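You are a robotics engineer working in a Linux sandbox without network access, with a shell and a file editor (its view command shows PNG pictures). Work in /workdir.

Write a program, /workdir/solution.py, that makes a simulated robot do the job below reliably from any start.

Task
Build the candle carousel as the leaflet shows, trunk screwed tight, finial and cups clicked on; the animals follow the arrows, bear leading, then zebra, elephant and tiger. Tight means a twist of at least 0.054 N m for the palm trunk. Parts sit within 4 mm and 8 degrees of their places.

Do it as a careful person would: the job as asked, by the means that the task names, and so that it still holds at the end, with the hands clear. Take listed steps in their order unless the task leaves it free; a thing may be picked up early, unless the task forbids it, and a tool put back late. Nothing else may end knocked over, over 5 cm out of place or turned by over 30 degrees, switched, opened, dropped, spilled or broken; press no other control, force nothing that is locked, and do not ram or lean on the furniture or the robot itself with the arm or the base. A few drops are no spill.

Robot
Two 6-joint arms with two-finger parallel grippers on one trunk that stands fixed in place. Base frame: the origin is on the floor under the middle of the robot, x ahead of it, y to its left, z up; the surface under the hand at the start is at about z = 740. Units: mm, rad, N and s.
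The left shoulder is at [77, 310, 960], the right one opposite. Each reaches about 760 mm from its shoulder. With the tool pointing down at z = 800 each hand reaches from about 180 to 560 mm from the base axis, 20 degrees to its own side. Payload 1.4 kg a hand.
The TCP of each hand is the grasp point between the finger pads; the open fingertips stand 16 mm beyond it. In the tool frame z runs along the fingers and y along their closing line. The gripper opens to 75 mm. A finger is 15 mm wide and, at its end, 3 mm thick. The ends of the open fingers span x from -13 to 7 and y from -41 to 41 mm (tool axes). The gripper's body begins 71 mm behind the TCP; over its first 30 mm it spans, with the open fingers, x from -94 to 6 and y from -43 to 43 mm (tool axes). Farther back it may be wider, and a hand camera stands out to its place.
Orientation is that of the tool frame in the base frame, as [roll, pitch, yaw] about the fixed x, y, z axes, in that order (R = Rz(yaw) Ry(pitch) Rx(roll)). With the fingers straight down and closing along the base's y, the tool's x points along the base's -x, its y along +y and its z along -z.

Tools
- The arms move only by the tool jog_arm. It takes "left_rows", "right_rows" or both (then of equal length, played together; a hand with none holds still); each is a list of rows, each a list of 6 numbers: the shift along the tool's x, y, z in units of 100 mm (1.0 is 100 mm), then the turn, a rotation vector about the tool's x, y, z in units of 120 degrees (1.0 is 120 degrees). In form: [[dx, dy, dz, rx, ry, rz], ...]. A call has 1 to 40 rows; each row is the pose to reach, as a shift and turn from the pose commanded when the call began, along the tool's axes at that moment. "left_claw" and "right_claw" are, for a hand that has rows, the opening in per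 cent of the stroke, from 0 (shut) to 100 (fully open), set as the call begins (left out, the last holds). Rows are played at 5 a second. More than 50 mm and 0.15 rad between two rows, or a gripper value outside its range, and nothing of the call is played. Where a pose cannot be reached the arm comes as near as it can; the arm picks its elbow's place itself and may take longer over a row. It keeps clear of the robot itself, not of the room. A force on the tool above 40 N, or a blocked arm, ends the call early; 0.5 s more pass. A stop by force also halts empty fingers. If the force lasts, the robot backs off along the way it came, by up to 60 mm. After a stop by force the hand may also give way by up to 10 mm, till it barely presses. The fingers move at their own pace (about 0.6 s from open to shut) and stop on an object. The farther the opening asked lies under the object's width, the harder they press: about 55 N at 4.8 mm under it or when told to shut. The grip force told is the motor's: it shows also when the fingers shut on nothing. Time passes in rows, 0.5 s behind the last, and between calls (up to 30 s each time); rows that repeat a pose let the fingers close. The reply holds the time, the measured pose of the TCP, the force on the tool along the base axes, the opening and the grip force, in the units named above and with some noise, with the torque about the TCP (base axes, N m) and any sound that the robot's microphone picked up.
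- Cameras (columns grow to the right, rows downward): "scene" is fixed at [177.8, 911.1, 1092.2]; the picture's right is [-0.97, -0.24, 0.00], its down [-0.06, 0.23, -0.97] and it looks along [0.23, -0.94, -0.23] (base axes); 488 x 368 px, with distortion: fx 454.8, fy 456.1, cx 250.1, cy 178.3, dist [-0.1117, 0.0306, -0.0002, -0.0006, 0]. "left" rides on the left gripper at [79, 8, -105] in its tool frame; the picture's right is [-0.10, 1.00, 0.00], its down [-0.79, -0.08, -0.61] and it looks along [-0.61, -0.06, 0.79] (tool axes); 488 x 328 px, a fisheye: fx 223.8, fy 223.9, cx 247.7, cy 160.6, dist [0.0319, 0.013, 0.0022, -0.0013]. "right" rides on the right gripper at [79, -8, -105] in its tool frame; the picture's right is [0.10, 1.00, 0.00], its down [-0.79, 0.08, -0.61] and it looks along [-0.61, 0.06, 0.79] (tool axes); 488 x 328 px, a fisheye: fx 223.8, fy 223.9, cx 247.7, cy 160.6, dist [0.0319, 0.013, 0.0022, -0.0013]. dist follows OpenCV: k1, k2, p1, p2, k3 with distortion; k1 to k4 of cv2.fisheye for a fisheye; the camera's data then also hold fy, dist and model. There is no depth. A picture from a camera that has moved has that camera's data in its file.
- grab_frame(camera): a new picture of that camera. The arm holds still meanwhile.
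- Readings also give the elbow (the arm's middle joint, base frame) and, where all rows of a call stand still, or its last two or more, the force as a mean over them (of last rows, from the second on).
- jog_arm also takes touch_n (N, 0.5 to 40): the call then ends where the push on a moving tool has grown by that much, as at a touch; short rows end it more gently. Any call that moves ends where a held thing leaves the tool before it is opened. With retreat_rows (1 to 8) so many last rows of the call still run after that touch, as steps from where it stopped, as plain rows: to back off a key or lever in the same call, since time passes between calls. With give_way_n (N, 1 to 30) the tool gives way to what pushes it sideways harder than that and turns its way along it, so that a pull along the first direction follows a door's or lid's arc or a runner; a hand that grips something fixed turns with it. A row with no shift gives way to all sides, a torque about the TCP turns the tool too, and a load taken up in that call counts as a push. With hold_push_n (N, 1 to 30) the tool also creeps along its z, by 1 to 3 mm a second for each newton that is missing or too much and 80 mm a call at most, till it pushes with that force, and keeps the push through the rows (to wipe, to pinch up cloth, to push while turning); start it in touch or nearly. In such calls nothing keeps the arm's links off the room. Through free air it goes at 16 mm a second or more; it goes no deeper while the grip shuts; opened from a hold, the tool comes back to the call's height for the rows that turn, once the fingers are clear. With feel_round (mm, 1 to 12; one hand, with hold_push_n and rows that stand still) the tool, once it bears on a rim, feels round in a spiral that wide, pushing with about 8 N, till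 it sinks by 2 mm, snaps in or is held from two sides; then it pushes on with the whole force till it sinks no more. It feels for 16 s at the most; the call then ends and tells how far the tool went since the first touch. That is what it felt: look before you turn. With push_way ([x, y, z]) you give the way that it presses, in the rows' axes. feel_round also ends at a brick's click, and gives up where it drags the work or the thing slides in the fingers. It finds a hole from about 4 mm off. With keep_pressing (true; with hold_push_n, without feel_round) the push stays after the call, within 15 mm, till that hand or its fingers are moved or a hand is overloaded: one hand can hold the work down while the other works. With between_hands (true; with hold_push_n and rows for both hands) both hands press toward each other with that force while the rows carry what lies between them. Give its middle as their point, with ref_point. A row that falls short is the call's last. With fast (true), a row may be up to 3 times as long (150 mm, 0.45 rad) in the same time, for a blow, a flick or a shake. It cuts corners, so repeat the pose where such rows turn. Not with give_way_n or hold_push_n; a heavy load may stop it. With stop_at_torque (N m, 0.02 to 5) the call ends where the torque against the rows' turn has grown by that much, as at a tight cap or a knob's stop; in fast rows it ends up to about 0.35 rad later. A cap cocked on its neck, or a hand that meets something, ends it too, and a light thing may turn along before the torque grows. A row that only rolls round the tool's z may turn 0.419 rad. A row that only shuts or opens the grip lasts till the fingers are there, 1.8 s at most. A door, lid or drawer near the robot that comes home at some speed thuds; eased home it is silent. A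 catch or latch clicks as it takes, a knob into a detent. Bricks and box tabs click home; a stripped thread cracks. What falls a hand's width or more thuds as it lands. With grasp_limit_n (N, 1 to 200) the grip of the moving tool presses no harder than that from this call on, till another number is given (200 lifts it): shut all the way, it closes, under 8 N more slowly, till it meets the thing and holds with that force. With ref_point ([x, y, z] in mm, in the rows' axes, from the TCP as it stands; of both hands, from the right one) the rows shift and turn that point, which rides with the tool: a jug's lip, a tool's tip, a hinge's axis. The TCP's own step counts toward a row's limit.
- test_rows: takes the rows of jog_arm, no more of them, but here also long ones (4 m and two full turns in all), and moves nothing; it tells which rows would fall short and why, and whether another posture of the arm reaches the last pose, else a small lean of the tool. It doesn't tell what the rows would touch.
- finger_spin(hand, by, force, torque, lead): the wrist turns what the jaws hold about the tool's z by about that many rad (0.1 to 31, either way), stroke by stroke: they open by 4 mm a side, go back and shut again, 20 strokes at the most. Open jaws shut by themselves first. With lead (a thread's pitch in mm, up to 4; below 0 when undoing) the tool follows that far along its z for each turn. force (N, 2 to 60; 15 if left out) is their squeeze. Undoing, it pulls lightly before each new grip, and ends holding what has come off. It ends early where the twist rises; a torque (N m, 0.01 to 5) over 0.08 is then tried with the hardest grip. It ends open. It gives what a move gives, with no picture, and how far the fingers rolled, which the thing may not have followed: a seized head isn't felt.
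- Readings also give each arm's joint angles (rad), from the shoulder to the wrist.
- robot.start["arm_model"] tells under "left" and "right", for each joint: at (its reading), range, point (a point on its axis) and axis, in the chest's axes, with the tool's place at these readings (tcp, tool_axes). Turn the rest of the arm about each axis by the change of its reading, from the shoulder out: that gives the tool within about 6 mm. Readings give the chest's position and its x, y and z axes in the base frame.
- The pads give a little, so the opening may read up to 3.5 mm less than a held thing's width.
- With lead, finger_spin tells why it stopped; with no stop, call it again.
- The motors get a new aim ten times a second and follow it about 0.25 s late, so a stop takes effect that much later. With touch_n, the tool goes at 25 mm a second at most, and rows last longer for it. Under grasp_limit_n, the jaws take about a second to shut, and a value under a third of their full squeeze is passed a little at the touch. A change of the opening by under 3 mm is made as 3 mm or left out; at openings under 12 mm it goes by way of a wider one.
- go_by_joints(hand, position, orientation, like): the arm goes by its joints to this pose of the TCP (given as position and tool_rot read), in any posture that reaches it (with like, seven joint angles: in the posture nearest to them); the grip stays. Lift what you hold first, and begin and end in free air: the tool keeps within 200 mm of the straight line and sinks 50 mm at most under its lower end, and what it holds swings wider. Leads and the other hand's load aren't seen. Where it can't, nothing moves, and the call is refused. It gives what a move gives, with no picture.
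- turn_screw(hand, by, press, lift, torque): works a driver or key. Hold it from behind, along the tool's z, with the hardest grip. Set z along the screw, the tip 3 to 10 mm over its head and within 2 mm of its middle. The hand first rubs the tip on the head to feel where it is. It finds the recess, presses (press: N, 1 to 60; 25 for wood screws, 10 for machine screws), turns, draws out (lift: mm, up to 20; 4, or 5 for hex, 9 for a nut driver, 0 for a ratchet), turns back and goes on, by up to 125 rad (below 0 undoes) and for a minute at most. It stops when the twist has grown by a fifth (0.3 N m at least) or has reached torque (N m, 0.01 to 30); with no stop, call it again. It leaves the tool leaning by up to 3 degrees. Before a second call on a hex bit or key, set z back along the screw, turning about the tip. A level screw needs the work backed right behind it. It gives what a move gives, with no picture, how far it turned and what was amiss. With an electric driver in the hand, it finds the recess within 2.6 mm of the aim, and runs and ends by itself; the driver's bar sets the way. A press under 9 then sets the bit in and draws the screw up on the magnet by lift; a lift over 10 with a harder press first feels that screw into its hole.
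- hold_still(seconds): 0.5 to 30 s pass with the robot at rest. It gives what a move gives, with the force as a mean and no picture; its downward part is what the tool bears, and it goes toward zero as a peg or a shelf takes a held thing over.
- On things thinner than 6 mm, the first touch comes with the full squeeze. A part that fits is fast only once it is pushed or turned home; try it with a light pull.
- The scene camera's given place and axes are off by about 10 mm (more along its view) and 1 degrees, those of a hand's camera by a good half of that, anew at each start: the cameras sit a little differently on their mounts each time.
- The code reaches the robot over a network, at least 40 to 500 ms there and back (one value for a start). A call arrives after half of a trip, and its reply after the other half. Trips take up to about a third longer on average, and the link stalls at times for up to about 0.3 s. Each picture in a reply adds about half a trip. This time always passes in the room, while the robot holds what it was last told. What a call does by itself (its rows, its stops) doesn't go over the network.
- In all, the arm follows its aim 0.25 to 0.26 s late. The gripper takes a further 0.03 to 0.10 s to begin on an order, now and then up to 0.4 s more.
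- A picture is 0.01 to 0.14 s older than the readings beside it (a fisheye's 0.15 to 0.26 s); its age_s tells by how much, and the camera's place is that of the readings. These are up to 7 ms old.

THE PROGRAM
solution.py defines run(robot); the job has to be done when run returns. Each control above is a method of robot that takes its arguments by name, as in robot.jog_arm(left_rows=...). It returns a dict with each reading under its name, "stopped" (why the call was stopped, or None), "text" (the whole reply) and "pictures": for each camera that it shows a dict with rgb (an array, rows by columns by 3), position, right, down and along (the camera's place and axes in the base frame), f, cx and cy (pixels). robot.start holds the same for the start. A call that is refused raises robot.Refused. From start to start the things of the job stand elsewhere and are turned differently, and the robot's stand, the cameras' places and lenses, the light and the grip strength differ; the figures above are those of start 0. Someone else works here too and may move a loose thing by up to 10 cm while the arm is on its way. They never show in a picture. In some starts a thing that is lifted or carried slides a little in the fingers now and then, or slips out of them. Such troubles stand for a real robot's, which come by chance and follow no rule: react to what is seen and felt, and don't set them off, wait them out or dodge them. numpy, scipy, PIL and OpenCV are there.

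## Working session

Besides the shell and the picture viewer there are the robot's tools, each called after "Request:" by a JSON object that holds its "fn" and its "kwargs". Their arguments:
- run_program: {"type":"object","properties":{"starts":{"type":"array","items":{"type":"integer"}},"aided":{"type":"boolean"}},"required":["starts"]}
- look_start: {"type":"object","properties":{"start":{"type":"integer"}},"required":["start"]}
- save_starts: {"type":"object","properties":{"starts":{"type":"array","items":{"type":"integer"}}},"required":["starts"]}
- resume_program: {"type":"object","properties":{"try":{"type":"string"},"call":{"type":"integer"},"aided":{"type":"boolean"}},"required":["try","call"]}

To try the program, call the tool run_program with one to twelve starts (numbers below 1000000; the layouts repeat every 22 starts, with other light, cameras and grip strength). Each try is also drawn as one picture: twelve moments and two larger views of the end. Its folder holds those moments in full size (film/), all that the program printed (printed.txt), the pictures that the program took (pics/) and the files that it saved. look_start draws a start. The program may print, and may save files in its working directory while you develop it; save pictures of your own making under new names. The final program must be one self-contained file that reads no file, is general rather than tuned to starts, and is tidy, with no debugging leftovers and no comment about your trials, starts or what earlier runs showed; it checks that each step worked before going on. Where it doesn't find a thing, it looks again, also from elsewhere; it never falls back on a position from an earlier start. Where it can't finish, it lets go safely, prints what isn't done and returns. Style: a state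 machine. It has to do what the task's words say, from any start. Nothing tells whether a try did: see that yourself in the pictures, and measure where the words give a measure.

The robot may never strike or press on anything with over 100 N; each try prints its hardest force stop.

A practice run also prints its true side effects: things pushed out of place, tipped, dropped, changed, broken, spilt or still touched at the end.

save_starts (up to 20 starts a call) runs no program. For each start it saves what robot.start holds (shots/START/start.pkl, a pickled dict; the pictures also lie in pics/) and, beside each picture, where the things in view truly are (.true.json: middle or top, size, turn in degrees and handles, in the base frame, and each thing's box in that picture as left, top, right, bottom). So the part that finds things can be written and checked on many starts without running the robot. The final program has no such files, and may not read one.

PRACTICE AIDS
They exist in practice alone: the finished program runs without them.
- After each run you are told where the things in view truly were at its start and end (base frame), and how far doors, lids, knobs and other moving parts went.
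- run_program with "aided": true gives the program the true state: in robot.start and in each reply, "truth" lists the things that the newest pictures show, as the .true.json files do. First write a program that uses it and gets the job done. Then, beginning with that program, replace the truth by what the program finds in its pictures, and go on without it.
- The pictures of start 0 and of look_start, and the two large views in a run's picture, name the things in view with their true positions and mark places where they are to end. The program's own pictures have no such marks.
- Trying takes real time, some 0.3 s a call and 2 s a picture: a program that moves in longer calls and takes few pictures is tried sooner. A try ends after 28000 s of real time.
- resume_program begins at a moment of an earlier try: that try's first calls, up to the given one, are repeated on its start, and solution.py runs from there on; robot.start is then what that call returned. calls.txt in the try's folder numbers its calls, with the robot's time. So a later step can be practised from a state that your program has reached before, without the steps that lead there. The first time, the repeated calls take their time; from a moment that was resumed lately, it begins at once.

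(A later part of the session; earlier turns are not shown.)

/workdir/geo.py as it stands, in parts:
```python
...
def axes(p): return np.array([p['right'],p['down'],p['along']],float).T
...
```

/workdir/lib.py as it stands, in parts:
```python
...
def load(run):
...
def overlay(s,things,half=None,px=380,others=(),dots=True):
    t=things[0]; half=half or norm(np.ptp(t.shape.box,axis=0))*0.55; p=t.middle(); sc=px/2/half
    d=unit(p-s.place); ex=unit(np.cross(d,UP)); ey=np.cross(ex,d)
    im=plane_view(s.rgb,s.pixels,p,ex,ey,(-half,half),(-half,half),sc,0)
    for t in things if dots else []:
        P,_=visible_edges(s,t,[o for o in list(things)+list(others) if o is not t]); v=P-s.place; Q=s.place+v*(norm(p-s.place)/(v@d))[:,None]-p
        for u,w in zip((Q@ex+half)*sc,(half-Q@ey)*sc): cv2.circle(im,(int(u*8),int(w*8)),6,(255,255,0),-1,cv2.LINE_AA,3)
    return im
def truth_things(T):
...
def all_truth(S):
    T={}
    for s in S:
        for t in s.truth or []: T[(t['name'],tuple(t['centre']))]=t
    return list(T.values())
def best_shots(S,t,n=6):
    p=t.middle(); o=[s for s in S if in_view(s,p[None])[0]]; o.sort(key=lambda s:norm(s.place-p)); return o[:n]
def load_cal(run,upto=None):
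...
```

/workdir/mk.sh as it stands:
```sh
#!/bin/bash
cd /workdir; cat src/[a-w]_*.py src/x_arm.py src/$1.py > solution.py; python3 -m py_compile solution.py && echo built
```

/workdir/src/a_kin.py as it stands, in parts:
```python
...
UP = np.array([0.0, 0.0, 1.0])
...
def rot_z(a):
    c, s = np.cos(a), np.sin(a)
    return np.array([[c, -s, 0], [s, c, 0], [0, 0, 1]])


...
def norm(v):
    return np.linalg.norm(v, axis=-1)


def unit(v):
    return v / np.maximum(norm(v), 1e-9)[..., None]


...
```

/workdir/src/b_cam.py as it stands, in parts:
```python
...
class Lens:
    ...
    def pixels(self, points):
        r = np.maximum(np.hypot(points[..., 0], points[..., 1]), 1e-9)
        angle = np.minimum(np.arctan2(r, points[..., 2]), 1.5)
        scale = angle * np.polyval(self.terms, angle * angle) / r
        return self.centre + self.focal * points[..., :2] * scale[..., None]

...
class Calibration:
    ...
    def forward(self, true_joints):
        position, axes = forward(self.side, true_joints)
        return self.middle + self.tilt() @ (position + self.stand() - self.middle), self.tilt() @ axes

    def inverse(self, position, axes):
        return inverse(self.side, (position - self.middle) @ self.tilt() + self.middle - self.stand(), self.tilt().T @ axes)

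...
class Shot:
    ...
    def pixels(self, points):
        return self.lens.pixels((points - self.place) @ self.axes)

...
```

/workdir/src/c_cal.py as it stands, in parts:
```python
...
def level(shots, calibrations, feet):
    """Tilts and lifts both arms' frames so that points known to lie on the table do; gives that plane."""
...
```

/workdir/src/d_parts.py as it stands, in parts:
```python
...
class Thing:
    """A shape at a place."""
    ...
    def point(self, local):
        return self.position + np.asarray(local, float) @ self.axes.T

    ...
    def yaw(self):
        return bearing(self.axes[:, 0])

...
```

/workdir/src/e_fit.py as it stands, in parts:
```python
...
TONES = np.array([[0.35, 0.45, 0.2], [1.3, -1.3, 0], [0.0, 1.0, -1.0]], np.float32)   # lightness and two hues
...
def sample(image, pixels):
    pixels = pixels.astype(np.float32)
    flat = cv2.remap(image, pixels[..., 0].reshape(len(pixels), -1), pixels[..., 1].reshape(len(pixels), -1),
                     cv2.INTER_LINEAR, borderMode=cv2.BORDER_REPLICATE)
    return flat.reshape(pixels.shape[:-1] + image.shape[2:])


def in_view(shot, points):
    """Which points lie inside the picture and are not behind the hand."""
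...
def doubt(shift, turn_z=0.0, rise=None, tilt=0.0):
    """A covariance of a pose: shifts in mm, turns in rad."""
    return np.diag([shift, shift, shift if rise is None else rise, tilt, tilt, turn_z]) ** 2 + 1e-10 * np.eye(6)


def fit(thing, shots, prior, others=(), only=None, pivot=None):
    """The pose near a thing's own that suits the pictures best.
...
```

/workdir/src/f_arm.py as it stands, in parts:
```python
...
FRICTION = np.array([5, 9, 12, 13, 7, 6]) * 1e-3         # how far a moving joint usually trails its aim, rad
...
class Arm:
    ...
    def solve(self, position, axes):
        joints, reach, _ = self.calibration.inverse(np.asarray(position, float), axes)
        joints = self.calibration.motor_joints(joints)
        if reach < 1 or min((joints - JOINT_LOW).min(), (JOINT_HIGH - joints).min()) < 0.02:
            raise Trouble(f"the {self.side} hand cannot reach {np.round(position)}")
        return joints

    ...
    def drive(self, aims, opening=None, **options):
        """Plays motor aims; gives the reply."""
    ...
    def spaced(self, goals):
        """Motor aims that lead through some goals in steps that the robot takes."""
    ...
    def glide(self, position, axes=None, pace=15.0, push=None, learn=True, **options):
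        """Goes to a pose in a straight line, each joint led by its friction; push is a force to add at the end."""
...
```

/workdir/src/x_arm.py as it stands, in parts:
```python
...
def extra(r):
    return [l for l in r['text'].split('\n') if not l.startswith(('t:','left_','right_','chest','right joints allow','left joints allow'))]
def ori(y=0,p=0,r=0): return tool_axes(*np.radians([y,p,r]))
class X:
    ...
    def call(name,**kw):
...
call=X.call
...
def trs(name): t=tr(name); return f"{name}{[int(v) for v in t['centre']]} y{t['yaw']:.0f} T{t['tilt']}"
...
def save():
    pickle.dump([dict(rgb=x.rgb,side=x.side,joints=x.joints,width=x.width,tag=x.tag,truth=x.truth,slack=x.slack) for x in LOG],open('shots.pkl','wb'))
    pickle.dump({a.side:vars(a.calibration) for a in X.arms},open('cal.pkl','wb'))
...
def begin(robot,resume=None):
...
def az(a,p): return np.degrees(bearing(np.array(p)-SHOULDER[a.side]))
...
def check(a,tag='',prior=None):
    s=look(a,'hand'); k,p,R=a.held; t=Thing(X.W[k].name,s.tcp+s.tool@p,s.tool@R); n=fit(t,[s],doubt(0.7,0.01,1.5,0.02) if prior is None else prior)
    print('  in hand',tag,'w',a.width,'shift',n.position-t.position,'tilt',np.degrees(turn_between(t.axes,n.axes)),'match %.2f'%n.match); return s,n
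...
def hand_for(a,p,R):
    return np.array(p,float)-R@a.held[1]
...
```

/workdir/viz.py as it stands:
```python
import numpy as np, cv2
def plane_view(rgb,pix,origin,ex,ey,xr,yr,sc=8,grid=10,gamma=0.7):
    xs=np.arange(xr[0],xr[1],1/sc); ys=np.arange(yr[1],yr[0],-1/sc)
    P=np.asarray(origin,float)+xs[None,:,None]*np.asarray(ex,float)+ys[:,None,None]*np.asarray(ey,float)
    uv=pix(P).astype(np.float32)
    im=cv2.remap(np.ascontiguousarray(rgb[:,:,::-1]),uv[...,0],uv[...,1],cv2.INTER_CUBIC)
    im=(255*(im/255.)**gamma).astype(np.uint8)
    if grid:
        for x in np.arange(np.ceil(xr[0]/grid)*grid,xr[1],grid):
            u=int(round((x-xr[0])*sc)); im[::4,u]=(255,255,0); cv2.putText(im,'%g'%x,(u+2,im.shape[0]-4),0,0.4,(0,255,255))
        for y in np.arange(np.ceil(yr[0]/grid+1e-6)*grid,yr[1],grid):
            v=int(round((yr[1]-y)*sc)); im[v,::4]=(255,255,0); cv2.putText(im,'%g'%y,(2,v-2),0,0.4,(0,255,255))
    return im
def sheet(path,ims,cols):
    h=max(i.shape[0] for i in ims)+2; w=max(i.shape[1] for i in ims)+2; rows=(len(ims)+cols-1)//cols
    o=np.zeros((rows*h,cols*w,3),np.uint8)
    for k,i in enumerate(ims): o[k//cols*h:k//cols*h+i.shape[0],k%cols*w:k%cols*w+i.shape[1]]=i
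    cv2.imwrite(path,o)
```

Request:
{"fn": "resume_program", "kwargs": {"try": "011_start10", "call": 60}}

```text
start 10: the program ran to its end; ended at 187 s after 97 calls; force stops 0; side effects: none; picture: runs/012_start10/film.png
truly, at the start (base frame, mm): carousel base middle [433.0, -115.0, 770.0], turned -90.0 degrees; brass collar middle [355.0, -245.0, 748.0], turned 118.0 degrees; carousel turntable middle [556.0, -384.0, 761.0], turned 95.0 degrees; wooden tiger middle [368.0, 178.0, 758.0], turned 9.0 degrees; wooden elephant middle [629.0, 183.0, 760.0], turned 52.0 degrees; wooden zebra middle [260.0, -157.0, 763.0], turned 68.0 degrees; wooden bear middle [292.0, -47.0, 758.0], turned -60.0 degrees; palm crown middle [284.0, -294.0, 751.0], turned 97.0 degrees; carousel fan middle [407.0, -352.0, 754.0], turned 95.0 degrees; thin red candle middle [318.0, 106.0, 779.0], turned 84.0 degrees; thin red candle middle [368.0, 101.0, 779.0], turned 84.0 degrees; thin red candle middle [417.0, 96.0, 779.0], turned 84.0 degrees; thin red candle middle [467.0, 91.0, 779.0], turned 84.0 degrees; palm trunk middle [517.0, 36.0, 813.0], turned 84.0 degrees; brass finial middle [492.0, 175.0, 750.0], turned 9.0 degrees; candle cup middle [603.0, 105.0, 755.0], turned -146.0 degrees
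truly, at the end (base frame, mm): carousel base middle [433.0, -115.0, 770.0], turned -90.0 degrees; brass collar middle [355.0, -245.0, 748.0], turned 118.0 degrees; carousel turntable middle [556.0, -384.0, 761.0], turned 95.0 degrees; wooden tiger middle [368.0, 178.0, 758.0], turned 9.0 degrees; wooden elephant middle [629.0, 183.0, 760.0], turned 52.0 degrees; wooden zebra middle [260.0, -157.0, 763.0], turned 68.0 degrees; wooden bear middle [292.0, -47.0, 758.0], turned -60.0 degrees; palm crown middle [284.0, -294.0, 751.0], turned 97.0 degrees; carousel fan middle [407.0, -352.0, 754.0], turned 95.0 degrees; thin red candle middle [318.0, 106.0, 779.0], turned 84.0 degrees; thin red candle middle [368.0, 101.0, 779.0], turned 84.0 degrees; thin red candle middle [417.0, 96.0, 779.0], turned 84.0 degrees; thin red candle middle [467.0, 91.0, 779.0], turned 84.0 degrees; palm trunk middle [517.0, 36.0, 813.0], turned 84.0 degrees; brass finial middle [492.0, 175.0, 750.0], turned 9.0 degrees; candle cup middle [603.0, 105.0, 755.0], turned -146.0 degrees
t: 187.3
left_position: [301.9, 300.0, 978.3]
left_tool_rot: [3.14, 0.174, -3.14]
left_contact_force: [0.5, -0.8, -0.6]
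left_mean force: [0.42, 0.08, 0.31]
left_moment: [0.01, 0.02, 0.01]
left_width: 75.0
left_grasp_force: 0.1
left_joint angles: [0.002, -0.108, 0.0, 1.92, 1.157, 1.573, 0.003]
left_elbow: [51.0, 299.9, 1221.8]
right_position: [431.3, -109.1, 861.0]
right_tool_rot: [3.14, 0.218, -2.66]
right_contact_force: [0.7, -0.5, 0.3]
right_mean force: [0.54, 0.02, -0.29]
right_moment: [0.02, 0.01, -0.05]
right_width: 75.0
right_grasp_force: 0.1
right_joint angles: [0.475, 0.592, 0.0, 1.518, 0.813, 1.567, -0.007]
right_elbow: [209.1, -224.1, 1179.0]
right joints allow a turn about the tool's z of: [2.094, -2.094]
chest position: [-0.1, -0.0, 960.0]
chest axes: [[1.0, 0.0, 0.0], [0.0, 1.0, 0.0], [0.0, 0.0, 1.0]]
```

```bash
cd /workdir && cat > plot.py <<'E'
import numpy as np,cv2
COL=[(255,80,80),(80,200,80),(80,80,255),(0,200,220),(220,0,220),(200,200,0),(120,120,120)]
def plot(series,w=480,h=320,title='',line=True):
    im=np.full((h,w,3),255,np.uint8); X=np.concatenate([s[0] for s in series]); Y=np.concatenate([s[1] for s in series])
    x0,x1,y0,y1=X.min(),X.max()+1e-9,Y.min(),Y.max()+1e-9
    f=lambda x,y:(int(35+(x-x0)/(x1-x0)*(w-45)),int(h-20-(y-y0)/(y1-y0)*(h-35)))
    def ticks(a,b):
        s=10**np.floor(np.log10((b-a)/3)); s*=[1,2,5][int((b-a)/s>8)+int((b-a)/s>16)]; return np.arange(np.ceil(a/s)*s,b,s)
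    for t in ticks(x0,x1): cv2.line(im,f(t,y0),f(t,y1),(225,)*3); cv2.putText(im,'%g'%round(t,6),(f(t,y0)[0]-8,h-5),0,.35,0)
    for t in ticks(y0,y1): cv2.line(im,f(x0,t),f(x1,t),(225,)*3); cv2.putText(im,'%g'%round(t,6),(2,f(x0,t)[1]+4),0,.35,0)
    for k,s in enumerate(series):
        P=[f(x,y) for x,y in zip(s[0],s[1])]
        for p in P: cv2.circle(im,p,2,COL[k%7],-1)
        if line: cv2.polylines(im,[np.array(P)],False,COL[k%7],1,cv2.LINE_AA)
    cv2.putText(im,title,(40,12),0,.45,0); return im
E
cat > f2.py <<'E'
from lib import *
from plot import *
D=np.load('runs/012_start10/D.npy'); A=D[:81]
sheet('v/a.png',[plot([(A[a:b,j],A[a:b,6+j]) for a,b in ((0,21),(20,61),(60,76),(75,81))],title='j%d'%(j+1)) for j in range(6)],3)
print(D[81:,6:12]); print(np.diff(D[:5,18]))
q=np.array([inverse('right',d[12:15],Rotation.from_euler('xyz',d[15:18]).as_matrix())[0] for d in A]); print(((q-q.mean(0))*1e3-(A[:,6:12]-A[:,6:12].mean(0))).std(0))
E
python3 f2.py
```

```text
[[-13.75 -19.01  26.79 -30.35 -22.51 -26.79]
 [  0.25  -0.01   4.79  -6.35   0.49  -4.79]
 [-11.75 -16.01  21.79 -25.35 -29.51 -32.79]
 [  3.25   1.99   4.79  -8.35   0.49  -4.79]
 [-13.75 -16.01  21.79 -23.35 -27.51 -28.79]
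 [  3.25   1.99   0.79  -2.35  -1.51  -2.79]
 [ 17.25  18.99 -18.21  18.65  24.49  20.21]
 [  0.25  -0.01   0.79  -2.35   2.49  -0.79]
 [ 14.25  22.99 -18.21  16.65  26.49  21.21]
 [  2.25   1.99   5.79  -8.35   2.49  -2.79]]
[0.9 1.  0.9 1. ]
[0.68 0.95 1.31 1.32 0.94 0.99]
```

View /workdir/v/a.png

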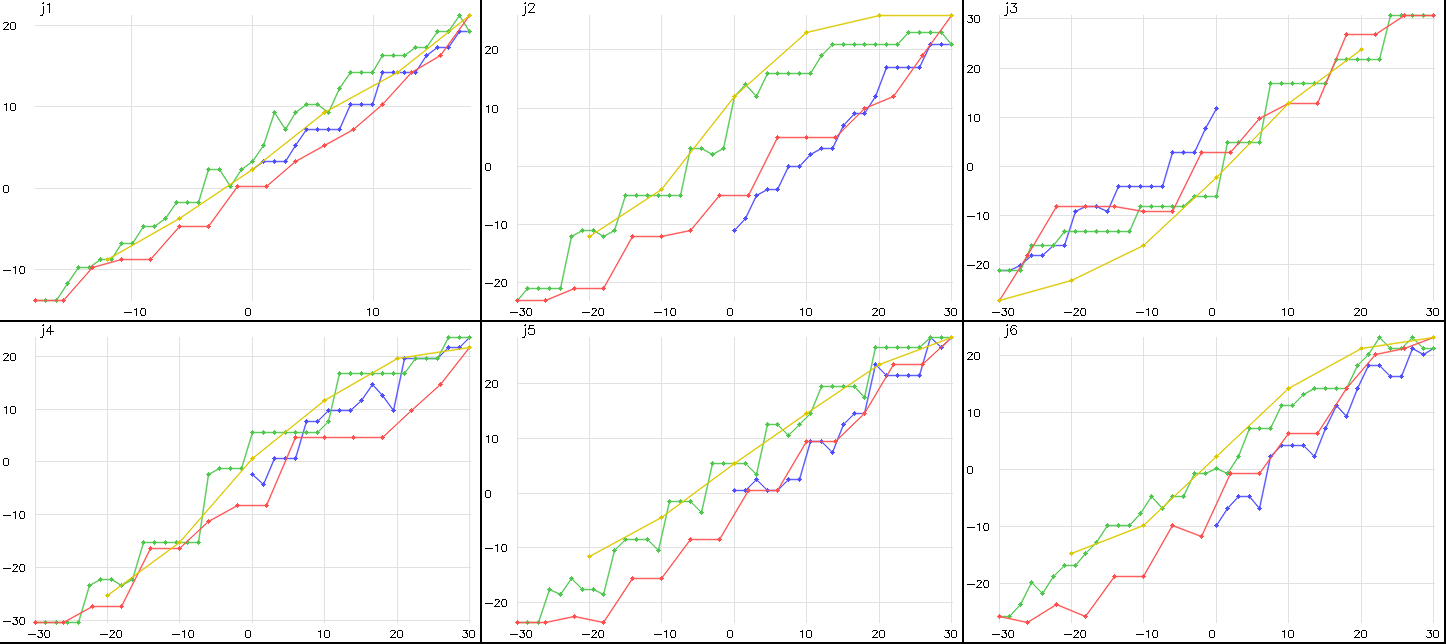

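```bash
cd /workdir && cat > f2.py <<'E'
from lib import *
from plot import *
D=np.load('runs/012_start10/D.npy'); A=D[:61]
q=np.array([inverse('right',d[12:15],Rotation.from_euler('xyz',d[15:18]).as_matrix())[0] for d in A]); q=(q-q.mean(0))*1e3+A[:,6:12].mean(0); n=np.arange(len(A))
sheet('v/a.png',[plot([(n,A[:,6+j]),(n,q[:,j]),(n,A[:,j])],title='j%d'%(j+1)) for j in range(6)],3)
np.set_printoptions(precision=3); print(D[16:36,12:18])
E
python3 f2.py; cat runs/011_start10/pics/0[2-3]*_right.json | head -c 1500
```

```text
[[ 426.6   -102.2    860.3      3.124    0.199   -2.625]
 [ 426.3   -101.5    860.3      3.126    0.199   -2.623]
 [ 425.9   -100.5    859.6      3.119    0.197   -2.62 ]
 [ 425.6    -99.9    859.9      3.119    0.197   -2.62 ]
 [ 425.3   -100.     859.6      3.119    0.195   -2.618]
 [ 425.1    -99.5    859.2      3.119    0.195   -2.616]
 [ 425.6   -100.3    859.3      3.119    0.195   -2.616]
 [ 425.2   -100.5    858.2      3.119    0.195   -2.616]
 [ 425.4   -100.9    858.3      3.119    0.196   -2.618]
 [ 425.5   -101.3    858.3      3.119    0.196   -2.618]
 [ 425.4   -101.8    857.7      3.119    0.194   -2.623]
 [ 425.3   -101.5    857.9      3.119    0.194   -2.623]
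 [ 425.9   -102.5    857.8      3.126    0.196   -2.628]
 [ 426.2   -103.2    857.8      3.126    0.196   -2.628]
 [ 426.3   -103.5    857.9      3.126    0.196   -2.63 ]
 [ 426.4   -103.6    857.9      3.126    0.196   -2.63 ]
 [ 426.6   -104.2    858.       3.126    0.195   -2.634]
 [ 428.2   -105.5    858.2      3.131    0.202   -2.637]
 [ 428.2   -105.3    858.4      3.133    0.202   -2.637]
 [ 428.3   -105.3    858.5      3.133    0.204   -2.64 ]]
{"position": [443.6, -151.5, 985.3], "right": [-0.4111, 0.9094, -0.0633], "down": [0.1425, 0.1326, 0.9809], "along": [0.9004, 0.3942, -0.184], "f": 223.8, "cx": 247.7, "cy": 160.6, "fy": 223.9, "dist": [0.0319, 0.013, 0.0022, -0.0013], "model": "fisheye", "age_s": 0.197}{"position": [337.6, -100.8, 1025.1], "right": [0.4657, 0.8417, -0.2732], "down": [0.6118, -0.0831, 0.7866], "along": [0.6395, -0.5335, -0.5536], "f": 223.8, "cx": 247.7, "cy": 160.6, "fy": 223.9, "dist": [0.0319, 0.013, 0.0022, -0.0013], "model": "fisheye", "age_s": 0.188}{"position": [316.7, -96.0, 1054.9], "right": [0.8811, 0.4474, 0.1534], "down": [0.2305, -0.6893, 0.6868], "along": [0.413, -0.5697, -0.7105], "f": 223.8, "cx": 247.7, "cy": 160.6, "fy": 223.9, "dist": [0.0319, 0.013, 0.0022, -0.0013], "model": "fisheye", "age_s": 0.185}{"position": [216.9, -320.5, 1041.2], "right": [-0.2933, 0.9012, 0.3193], "down": [0.3924, -0.1911, 0.8998], "along": [0.8718, 0.3892, -0.2976], "f": 223.8, "cx": 247.7, "cy": 160.6, "fy": 223.9, "dist": [0.0319, 0.013, 0.0022, -0.0013], "model": "fisheye", "age_s": 0.17}{"position": [194.3, -64.5, 1061.2], "right": [-0.4911, 0.8008, -0.3427], "down": [0.23, 0.4987, 0.8357], "along": [0.8402, 0.3316, -0.4291], "f": 223.8, "cx": 247.7, "cy": 160.6, "fy": 223.9, "dist": [0.0319, 0.013, 0.0022, -0.0013], "model": "fisheye", "age_s":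 0.171}{"position": [343.5, -110.6, 1023.7], "right": [-0.8994, 0.4332, -0.0578], "down": [0.073, 0.2795, 0.9573], "along": [0.4309, 0.8569, -0.2831]
```

View /workdir/v/a.png

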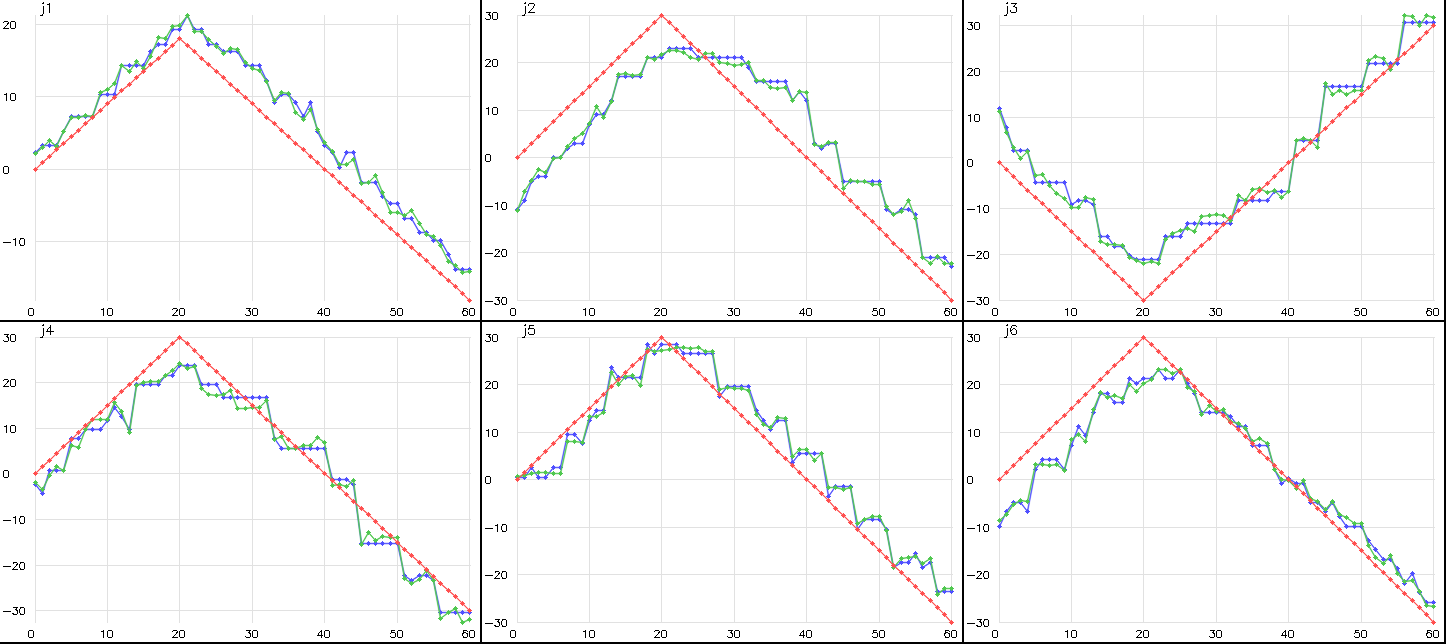

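```bash
cd /workdir && cat >> src/x_arm.py <<'E'
def feel(a,force=8,width=5,rows=3,**kw):
    t0=X.last['t']; r=a.drive([a.aim]*rows,hold_push_n=force,feel_round=width,push_way=(forward(a.side,a.aim)[1].T@-UP).tolist(),**kw); print('     feel %.1fs'%(r['t']-t0),extra(r)); return r
def anchor(a):
    r=X.last; call('go_by_joints',hand=a.side,position=r[a.side+'_position'],orientation=r[a.side+'_tool_rot'],like=a.read_joints)
    a.aim=inverse(a.side,np.array(r[a.side+'_position']),Rotation.from_euler('xyz',r[a.side+'_tool_rot']).as_matrix())[0]
def recover(a,up=20):
    a.aim=a.joints.copy(); a.goal=a.tcp.copy(),a.goal[1]; a.drive(a.spaced([a.solve(a.tcp+[0,0,up*k/3],a.tool) for k in (1,2,3)])); anchor(a)
E
cat > src/x_e9.py <<'E'
def run(robot):
    try:
        a,b=begin(robot,'011_start10/collar'); W=X.W; a.lag=np.array([-FRICTION,FRICTION])*0.5
        R=ori(az(a,W['base'].position),10); t=hand_for(a,W['base'].point([0,0,58])+[0,-3.5,0],R)
        for o in [(0,0),(2.5,0),(0,2.5),(-3.5,0),(0,-4),(3,4)]:
            q=t+[*o,0]; a.glide(q+[0,0,20],R,learn=False); a.glide(q+[0,0,3],learn=False); p0=a.tcp.copy()
            feel(a); print(o,'from',p0-t,'to',a.tcp-t,'F',a.force,'w',a.width,trs('base')); recover(a,t[2]+25-a.tcp[2]); check(a)
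    finally: save()
E
./mk.sh x_e9
```

```text
built
```

Request:
{"fn": "resume_program", "kwargs": {"try": "011_start10", "call": 83, "aided": true}}

```text
start 10: the program ran to its end; ended at 242 s after 36 calls; force stops 0; side effects: none; picture: runs/013_start10/film.png
truly, at the start (base frame, mm): carousel base middle [433.0, -115.0, 770.0], turned -90.0 degrees; brass collar middle [355.0, -245.0, 748.0], turned 118.0 degrees; carousel turntable middle [556.0, -384.0, 761.0], turned 95.0 degrees; wooden tiger middle [368.0, 178.0, 758.0], turned 9.0 degrees; wooden elephant middle [629.0, 183.0, 760.0], turned 52.0 degrees; wooden zebra middle [260.0, -157.0, 763.0], turned 68.0 degrees; wooden bear middle [292.0, -47.0, 758.0], turned -60.0 degrees; palm crown middle [284.0, -294.0, 751.0], turned 97.0 degrees; carousel fan middle [407.0, -352.0, 754.0], turned 95.0 degrees; thin red candle middle [318.0, 106.0, 779.0], turned 84.0 degrees; thin red candle middle [368.0, 101.0, 779.0], turned 84.0 degrees; thin red candle middle [417.0, 96.0, 779.0], turned 84.0 degrees; thin red candle middle [467.0, 91.0, 779.0], turned 84.0 degrees; palm trunk middle [517.0, 36.0, 813.0], turned 84.0 degrees; brass finial middle [492.0, 175.0, 750.0], turned 9.0 degrees; candle cup middle [603.0, 105.0, 755.0], turned -146.0 degrees
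truly, at the end (base frame, mm): carousel base middle [433.0, -114.0, 770.0], turned -90.0 degrees; brass collar middle [351.0, -316.0, 749.0], turned 127.0 degrees; carousel turntable middle [556.0, -384.0, 761.0], turned 95.0 degrees; wooden tiger middle [368.0, 178.0, 758.0], turned 9.0 degrees; wooden elephant middle [629.0, 183.0, 760.0], turned 52.0 degrees; wooden zebra middle [260.0, -157.0, 763.0], turned 68.0 degrees; wooden bear middle [292.0, -47.0, 758.0], turned -60.0 degrees; palm crown middle [284.0, -294.0, 751.0], turned 97.0 degrees; carousel fan middle [416.0, -358.0, 754.0], turned 105.0 degrees; thin red candle middle [318.0, 106.0, 779.0], turned 84.0 degrees; thin red candle middle [368.0, 101.0, 779.0], turned 84.0 degrees; thin red candle middle [417.0, 96.0, 779.0], turned 84.0 degrees; thin red candle middle [467.0, 91.0, 779.0], turned 84.0 degrees; palm trunk middle [517.0, 36.0, 813.0], turned 84.0 degrees; brass finial middle [492.0, 175.0, 750.0], turned 9.0 degrees; candle cup middle [603.0, 105.0, 755.0], turned -146.0 degrees
   [86 jog_arm] stopped in row 3 (right hand): it sank and bears again, or is held from two sides; the commanded pose is now the measured one []
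     feel 8.4s ['the right tool went since the first touch: [-3.0, 14.1, -40.5]', 'stopped in row 3 (right hand): it sank and bears again, or is held from two sides; the commanded pose is now the measured one']
(0, 0) from [-3.6  2.1  0.3] to [ -5.5  15.  -40.8] F [-0.1  0.3 -0.8] w 0.0 base[433, -115, 770] y-90 T0
  in hand  w 0.0 shift [-0.2  0.   1. ] tilt [-0.3  0.5  0. ] match 0.32
     feel 17.7s ['the right tool went since the first touch: [-0.4, -0.6, 0.1]']
(2.5, 0) from [ 2.5 -1.   4.8] to [-0.5  0.1 -1. ] F [-0.9  0.4  9. ] w 0.0 base[433, -115, 770] y-90 T0
  in hand  w 0.0 shift [ 0.   0.6 -0.7] tilt [ 0.4 -0.  -0. ] match 0.30
     feel 17.7s ['the right tool went since the first touch: [-0.4, -0.7, 0.1]']
(0, 2.5) from [0.2 1.7 3.2] to [-1.7  2.8 -1.3] F [-0.4  0.9 10.1] w 0.0 base[433, -115, 770] y-90 T0
  in hand  w 0.0 shift [ 0.3 -0.   1.4] tilt [ 0.   0.2 -0. ] match 0.29
     feel 17.8s ['the right tool went since the first touch: [-0.4, 0.3, -0.1]']
(-3.5, 0) from [-3.7 -1.3  2.4] to [-4.5  0.5 -2.1] F [-2.4 -2.6  7.4] w 0.0 base[433, -115, 770] y-90 T0
  in hand  w 0.0 shift [-0.1 -0.2 -1.4] tilt [-0.2  0.9 -0. ] match 0.30
     feel 21.3s ['the right tool went since the first touch: [-0.7, -1.7, 0.0]']
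(0, -4) from [-0.6 -4.7  1.6] to [  5.7 -11.6 -43.7] F [ 1.3 -3.7  9.9] w 0.0 base[433, -115, 770] y-90 T0
  in hand  w 0.0 shift [ 0.2 -0.2  0.6] tilt [-0.7 -0.   0. ] match 0.34
     feel 17.5s ['the right tool went since the first touch: [-0.3, -0.6, 0.1]']
(3, 4) from [2.  4.2 2.4] to [ 1.4  4.7 -1.2] F [-0.9  0.9 10.3] w 0.0 base[433, -114, 770] y-90 T0
  in hand  w 0.0 shift [ 0.8 -0.2  0.4] tilt [ 0.7 -0.7 -0. ] match 0.30
```

```bash
cd /workdir && sed -n 58,90p runs/011_start10/calls.txt | cut -c1-150; head -5 runs/013_start10/calls.txt | cut -c1-200; sed -n 58,90p runs/013_start10/calls.txt | cut -c1-150
```

```text
58 74.7 s grab_frame
59 76.9 s jog_arm
60 84.8 s hold_still
61 86.3 s jog_arm
62 87.8 s jog_arm
63 88.0 s grab_frame
64 89.4 s jog_arm
65 89.6 s grab_frame
66 91.0 s jog_arm
67 91.2 s grab_frame
68 93.0 s jog_arm
69 94.2 s jog_arm
70 95.3 s jog_arm
71 96.4 s jog_arm
72 97.5 s jog_arm
73 99.4 s jog_arm
74 100.7 s jog_arm
75 100.8 s grab_frame
76 102.7 s jog_arm
77 104.8 s jog_arm
78 106.1 s jog_arm
79 106.3 s grab_frame
80 107.6 s jog_arm
81 107.9 s grab_frame
82 109.5 s jog_arm
83 109.6 s grab_frame
84 111.7 s jog_arm
85 112.8 s jog_arm
86 113.9 s jog_arm
87 115.6 s jog_arm
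88 117.0 s jog_arm
89 118.0 s jog_arm
90 119.2 s jog_arm
1 1.0 s jog_arm
2 3.1 s jog_arm
3 3.3 s grab_frame
4 5.1 s jog_arm
5 5.3 s grab_frame
58 74.7 s grab_frame
59 76.9 s jog_arm
60 84.8 s hold_still
61 86.3 s jog_arm
62 87.8 s jog_arm
63 88.0 s grab_frame
64 89.4 s jog_arm
65 89.6 s grab_frame
66 91.0 s jog_arm
67 91.2 s grab_frame
68 93.0 s jog_arm
69 94.2 s jog_arm
70 95.3 s jog_arm
71 96.4 s jog_arm
72 97.5 s jog_arm
73 99.4 s jog_arm
74 100.7 s jog_arm
75 100.8 s grab_frame
76 102.7 s jog_arm
77 104.6 s jog_arm
78 105.9 s jog_arm
79 106.1 s grab_frame
80 107.5 s jog_arm
81 107.7 s grab_frame
82 109.3 s jog_arm
83 109.5 s grab_frame
84 111.5 s jog_arm
85 112.7 s jog_arm
86 121.1 s jog_arm
87 122.6 s jog_arm
88 123.5 s go_by_joints
89 123.7 s grab_frame
90 125.1 s jog_arm
```

View /workdir/runs/013_start10/film.png

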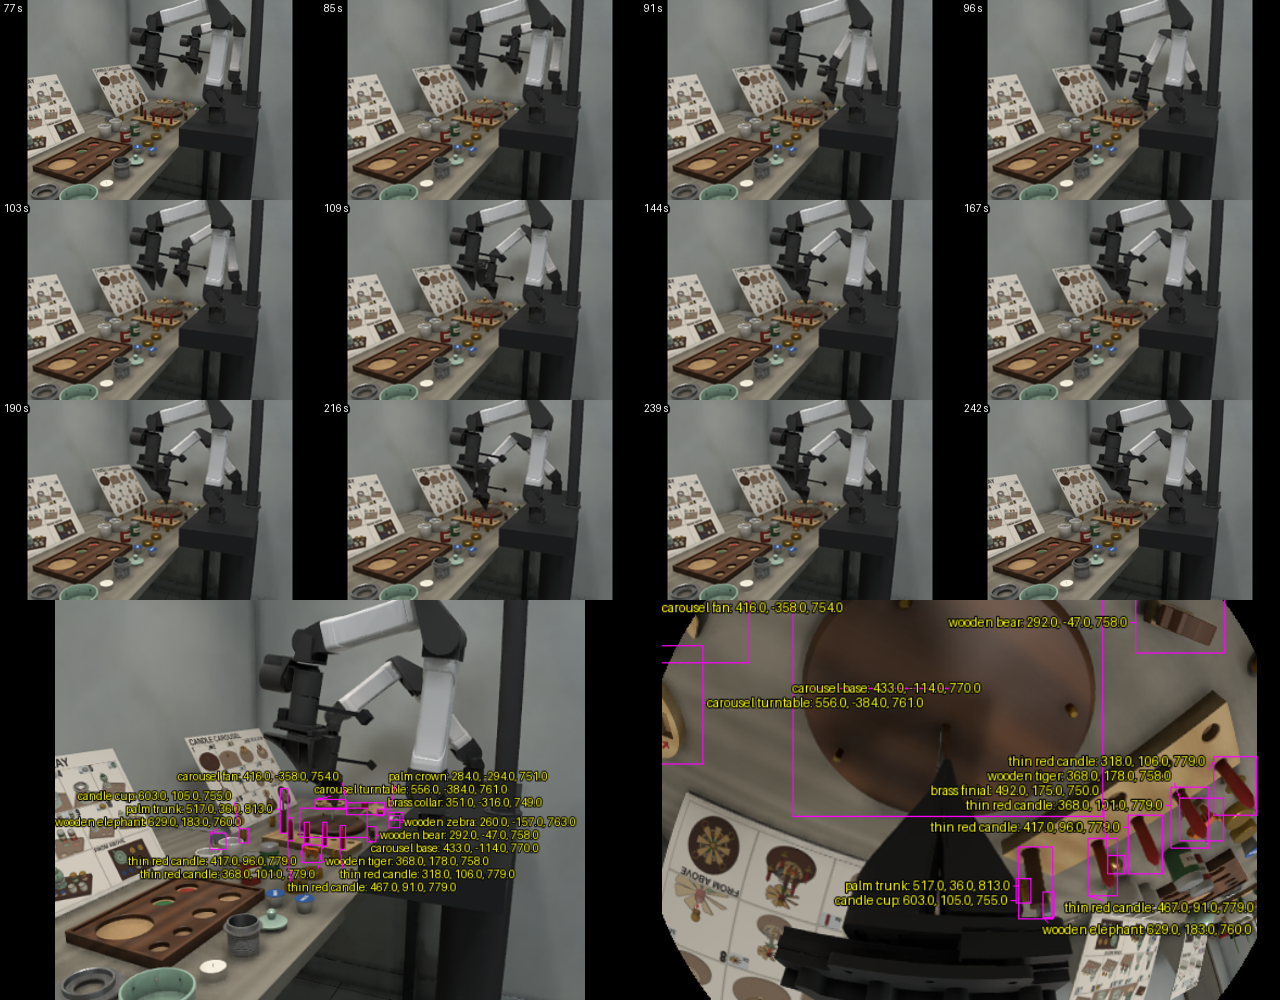

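```bash
cd /workdir && cat > f2.py <<'E'
from lib import *
S,c=load('011_start10'); B=[s for s in S if s.tag=='base']
t=Thing('base',[433.2,-113.6,740],rot_z(np.radians(-90)))
ims=[overlay(s,[t],half=110,px=620,dots=d) for s in B[:2] for d in (False,True)]
sheet('v/a.png',ims,2)
E
python3 f2.py
```

```text
(no output)
```

View /workdir/v/a.png

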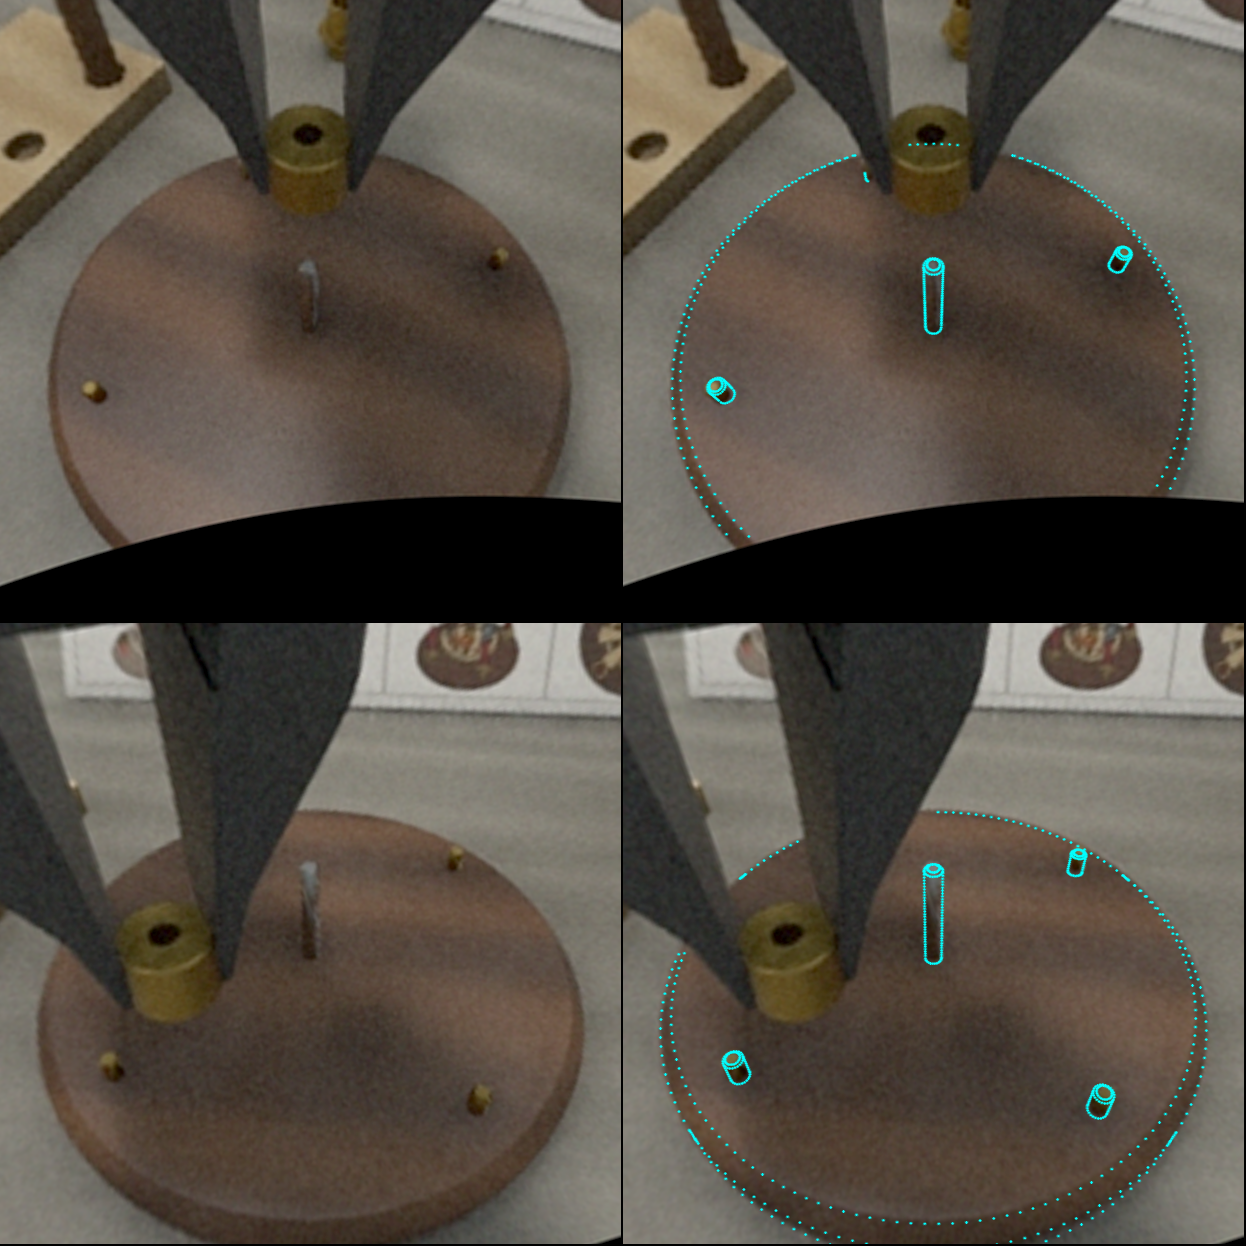

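```bash
cd /workdir && cat > prof.py <<'E'
from lib import *
def grad(s):
    if not hasattr(s,'G'):
        L=np.log(s.rgb.astype(np.float32)+25)@TONES.T; L=cv2.GaussianBlur(L,(0,0),0.6); s.G=np.dstack([cv2.Sobel(L,-1,1,0,ksize=1)/2,cv2.Sobel(L,-1,0,1,ksize=1)/2])
    return s.G
def circ(S,t,rs,zs,n=120,self_hide=True):
    A=np.arange(n)*2*np.pi/n; H=np.stack([np.cos(A),np.sin(A),0*A],1); acc=np.zeros((len(zs),len(rs))); cnt=acc+1e-3
    P=t.point((rs[None,:,None,None]*H+zs[:,None,None,None]*UP).reshape(-1,3)); T=np.tile(np.cross(UP,H)@t.axes.T,(len(zs)*len(rs),1))
    for s in S:
        u=s.pixels(P); d=s.pixels(P+T*0.1)-u; w=np.minimum(norm(d)*10,3); d=unit(d); ok=in_view(s,P)
        g=sample(grad(s)[...,:3],u.reshape(-1,n,2)).reshape(-1,3)*d[:,1:]-sample(grad(s)[...,3:],u.reshape(-1,n,2)).reshape(-1,3)*d[:,:1]
        g=ndimage.uniform_filter1d(g.reshape(-1,n,3),5,axis=1,mode='wrap'); g=norm(g).ravel(); g=g/(g+0.07)
        acc+=(g*ok*w).reshape(len(zs),len(rs),n).sum(2); cnt+=(ok*w).reshape(len(zs),len(rs),n).sum(2)
    return acc/cnt
def show(M,rs,zs,sc=20,grid=2,outline=None):
    st=rs[1]-rs[0]; im=cv2.resize(M[::-1],None,fx=sc*st,fy=sc*st,interpolation=cv2.INTER_CUBIC); im=cv2.applyColorMap(np.uint8(np.clip((im-M.min())/np.ptp(M),0,1)**1.5*255),cv2.COLORMAP_INFERNO)
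    X=lambda r:int((r-rs[0]+st/2)*sc); Y=lambda z:int((zs[-1]-z+st/2)*sc)
    for r in np.arange(np.ceil(rs[0]/grid)*grid,rs[-1],grid): im[::5,X(r)]=255; cv2.putText(im,'%g'%r,(X(r)+2,im.shape[0]-3),0,.4,(255,255,0))
    for z in np.arange(np.ceil(zs[0]/grid)*grid,zs[-1],grid): im[Y(z),::5]=255; cv2.putText(im,'%g'%z,(1,Y(z)-2),0,.4,(255,255,0))
    for o in outline or []: cv2.polylines(im,[np.array([(X(r),Y(z)) for r,z in o])],True,(0,255,0),1)
    return im
def levelled(run,n,m):
    S,c=load_cal(run,n); S=S[:m]; TT=truth_things(all_truth(S)); TT=[t for t in TT if not t.tilt]
    F=[fit(fit(t,best_shots(S,t,10),doubt(3,0.05,3)),best_shots(S,t,10),doubt(1,0.02,1)) for t in TT if t.name in('collar','crown','fan','bear','tiger','zebra','elephant')]
    level(S,[c['right'],c['left']],np.array([f.position for f in F])); return S,TT
E
cat > f2.py <<'E'
from prof import *
ims=[]
for run,n,m in (('010_start3',49,49),('007_start11',None,69)):
    S,TT=levelled(run,n,m); t=[t for t in TT if t.name=='base'][0]; sh=best_shots(S,t,25)
    t=fit(t,sh,doubt(3,0.03,0.01)); print(t.position,t.match,np.degrees(t.yaw()),[x.position for x in TT if x.name=='base'])
    rs,zs=np.arange(86,104,.4),np.arange(-3,23,.4); ims.append(show(circ(sh,t,rs,zs),rs,zs,outline=[t.shape.solids[0].outline]))
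    t=[t for t in TT if t.name=='turntable'][0]; sh=best_shots(S,t,16); t=fit(t,sh,doubt(3,0.03,0.01)); print(t.position,t.match)
    rs,zs=np.arange(46,60,.4),np.arange(-3,23,.4); ims.append(show(circ(sh,t,rs,zs),rs,zs,outline=[t.shape.solids[0].outline]))
sheet('v/a.png',ims,4)
E
time python3 f2.py; python3 - <<'E'
import json
for t in json.load(open('/workdir/shots/0/pics/000_right.true.json'))['things']: print({k:v for k,v in t.items() if k not in('box','centre')})
E
```

```text
[ 560.21 -131.35  739.99] 0.6351917716420133 -178.36701605873498 [array([ 562., -134.,  740.])]
[ 625.14 -384.9   740.  ] 0.7875135457150287
[ 383.94 -162.49  740.  ] 0.4810985029093857 -89.76163037350233 [array([ 383., -165.,  740.])]
[ 488.89 -351.11  740.01] 0.3544397156348379
{'name': 'carousel base', 'size': [196.0, 196.0, 60.0], 'yaw': -91.0, 'tilt': 0, 'foot_top_z': [740.0, 800.0]}
{'name': 'brass collar', 'size': [20.0, 20.0, 16.0], 'yaw': -13.0, 'tilt': 0, 'foot_top_z': [740.0, 756.0]}
{'name': 'carousel turntable', 'size': [108.0, 108.0, 43.0], 'yaw': 123.0, 'tilt': 0, 'foot_top_z': [740.0, 783.0]}
{'name': 'wooden tiger', 'size': [43.0, 16.0, 36.0], 'yaw': 34.0, 'tilt': 0, 'foot_top_z': [740.0, 776.0]}
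{'name': 'wooden elephant', 'size': [40.0, 16.0, 41.0], 'yaw': 131.0, 'tilt': 0, 'foot_top_z': [740.0, 781.0]}
{'name': 'wooden zebra', 'size': [40.0, 16.0, 46.0], 'yaw': 2.0, 'tilt': 0, 'foot_top_z': [740.0, 786.0]}
{'name': 'wooden bear', 'size': [39.0, 16.0, 36.0], 'yaw': -130.0, 'tilt': 0, 'foot_top_z': [740.0, 776.0]}
{'name': 'palm crown', 'size': [72.0, 62.0, 22.0], 'yaw': 98.0, 'tilt': 0, 'foot_top_z': [740.0, 762.0]}
{'name': 'carousel fan', 'size': [132.0, 132.0, 28.0], 'yaw': 100.0, 'tilt': 0, 'foot_top_z': [740.0, 768.0]}
{'name': 'thin red candle', 'size': [13.0, 13.0, 62.0], 'yaw': 88.0, 'tilt': 0, 'foot_top_z': [748.0, 810.0]}
{'name': 'thin red candle', 'size': [13.0, 13.0, 62.0], 'yaw': 88.0, 'tilt': 0, 'foot_top_z': [748.0, 810.0]}
{'name': 'thin red candle', 'size': [13.0, 13.0, 62.0], 'yaw': 88.0, 'tilt': 0, 'foot_top_z': [748.0, 810.0]}
{'name': 'thin red candle', 'size': [13.0, 13.0, 62.0], 'yaw': 88.0, 'tilt': 0, 'foot_top_z': [748.0, 810.0]}
{'name': 'palm trunk', 'size': [18.0, 18.0, 130.0], 'yaw': 88.0, 'tilt': 0, 'foot_top_z': [748.0, 878.0]}
{'name': 'brass finial', 'size': [21.0, 21.0, 26.0], 'yaw': 63.0, 'tilt': 85, 'foot_top_z': [736.0, 764.0]}
{'name': 'candle cup', 'size': [28.0, 28.0, 30.0], 'yaw': 72.0, 'tilt': 0, 'foot_top_z': [740.0, 770.0]}
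real	0m15.790s
user	0m28.578s
sys	0m0.648s
```

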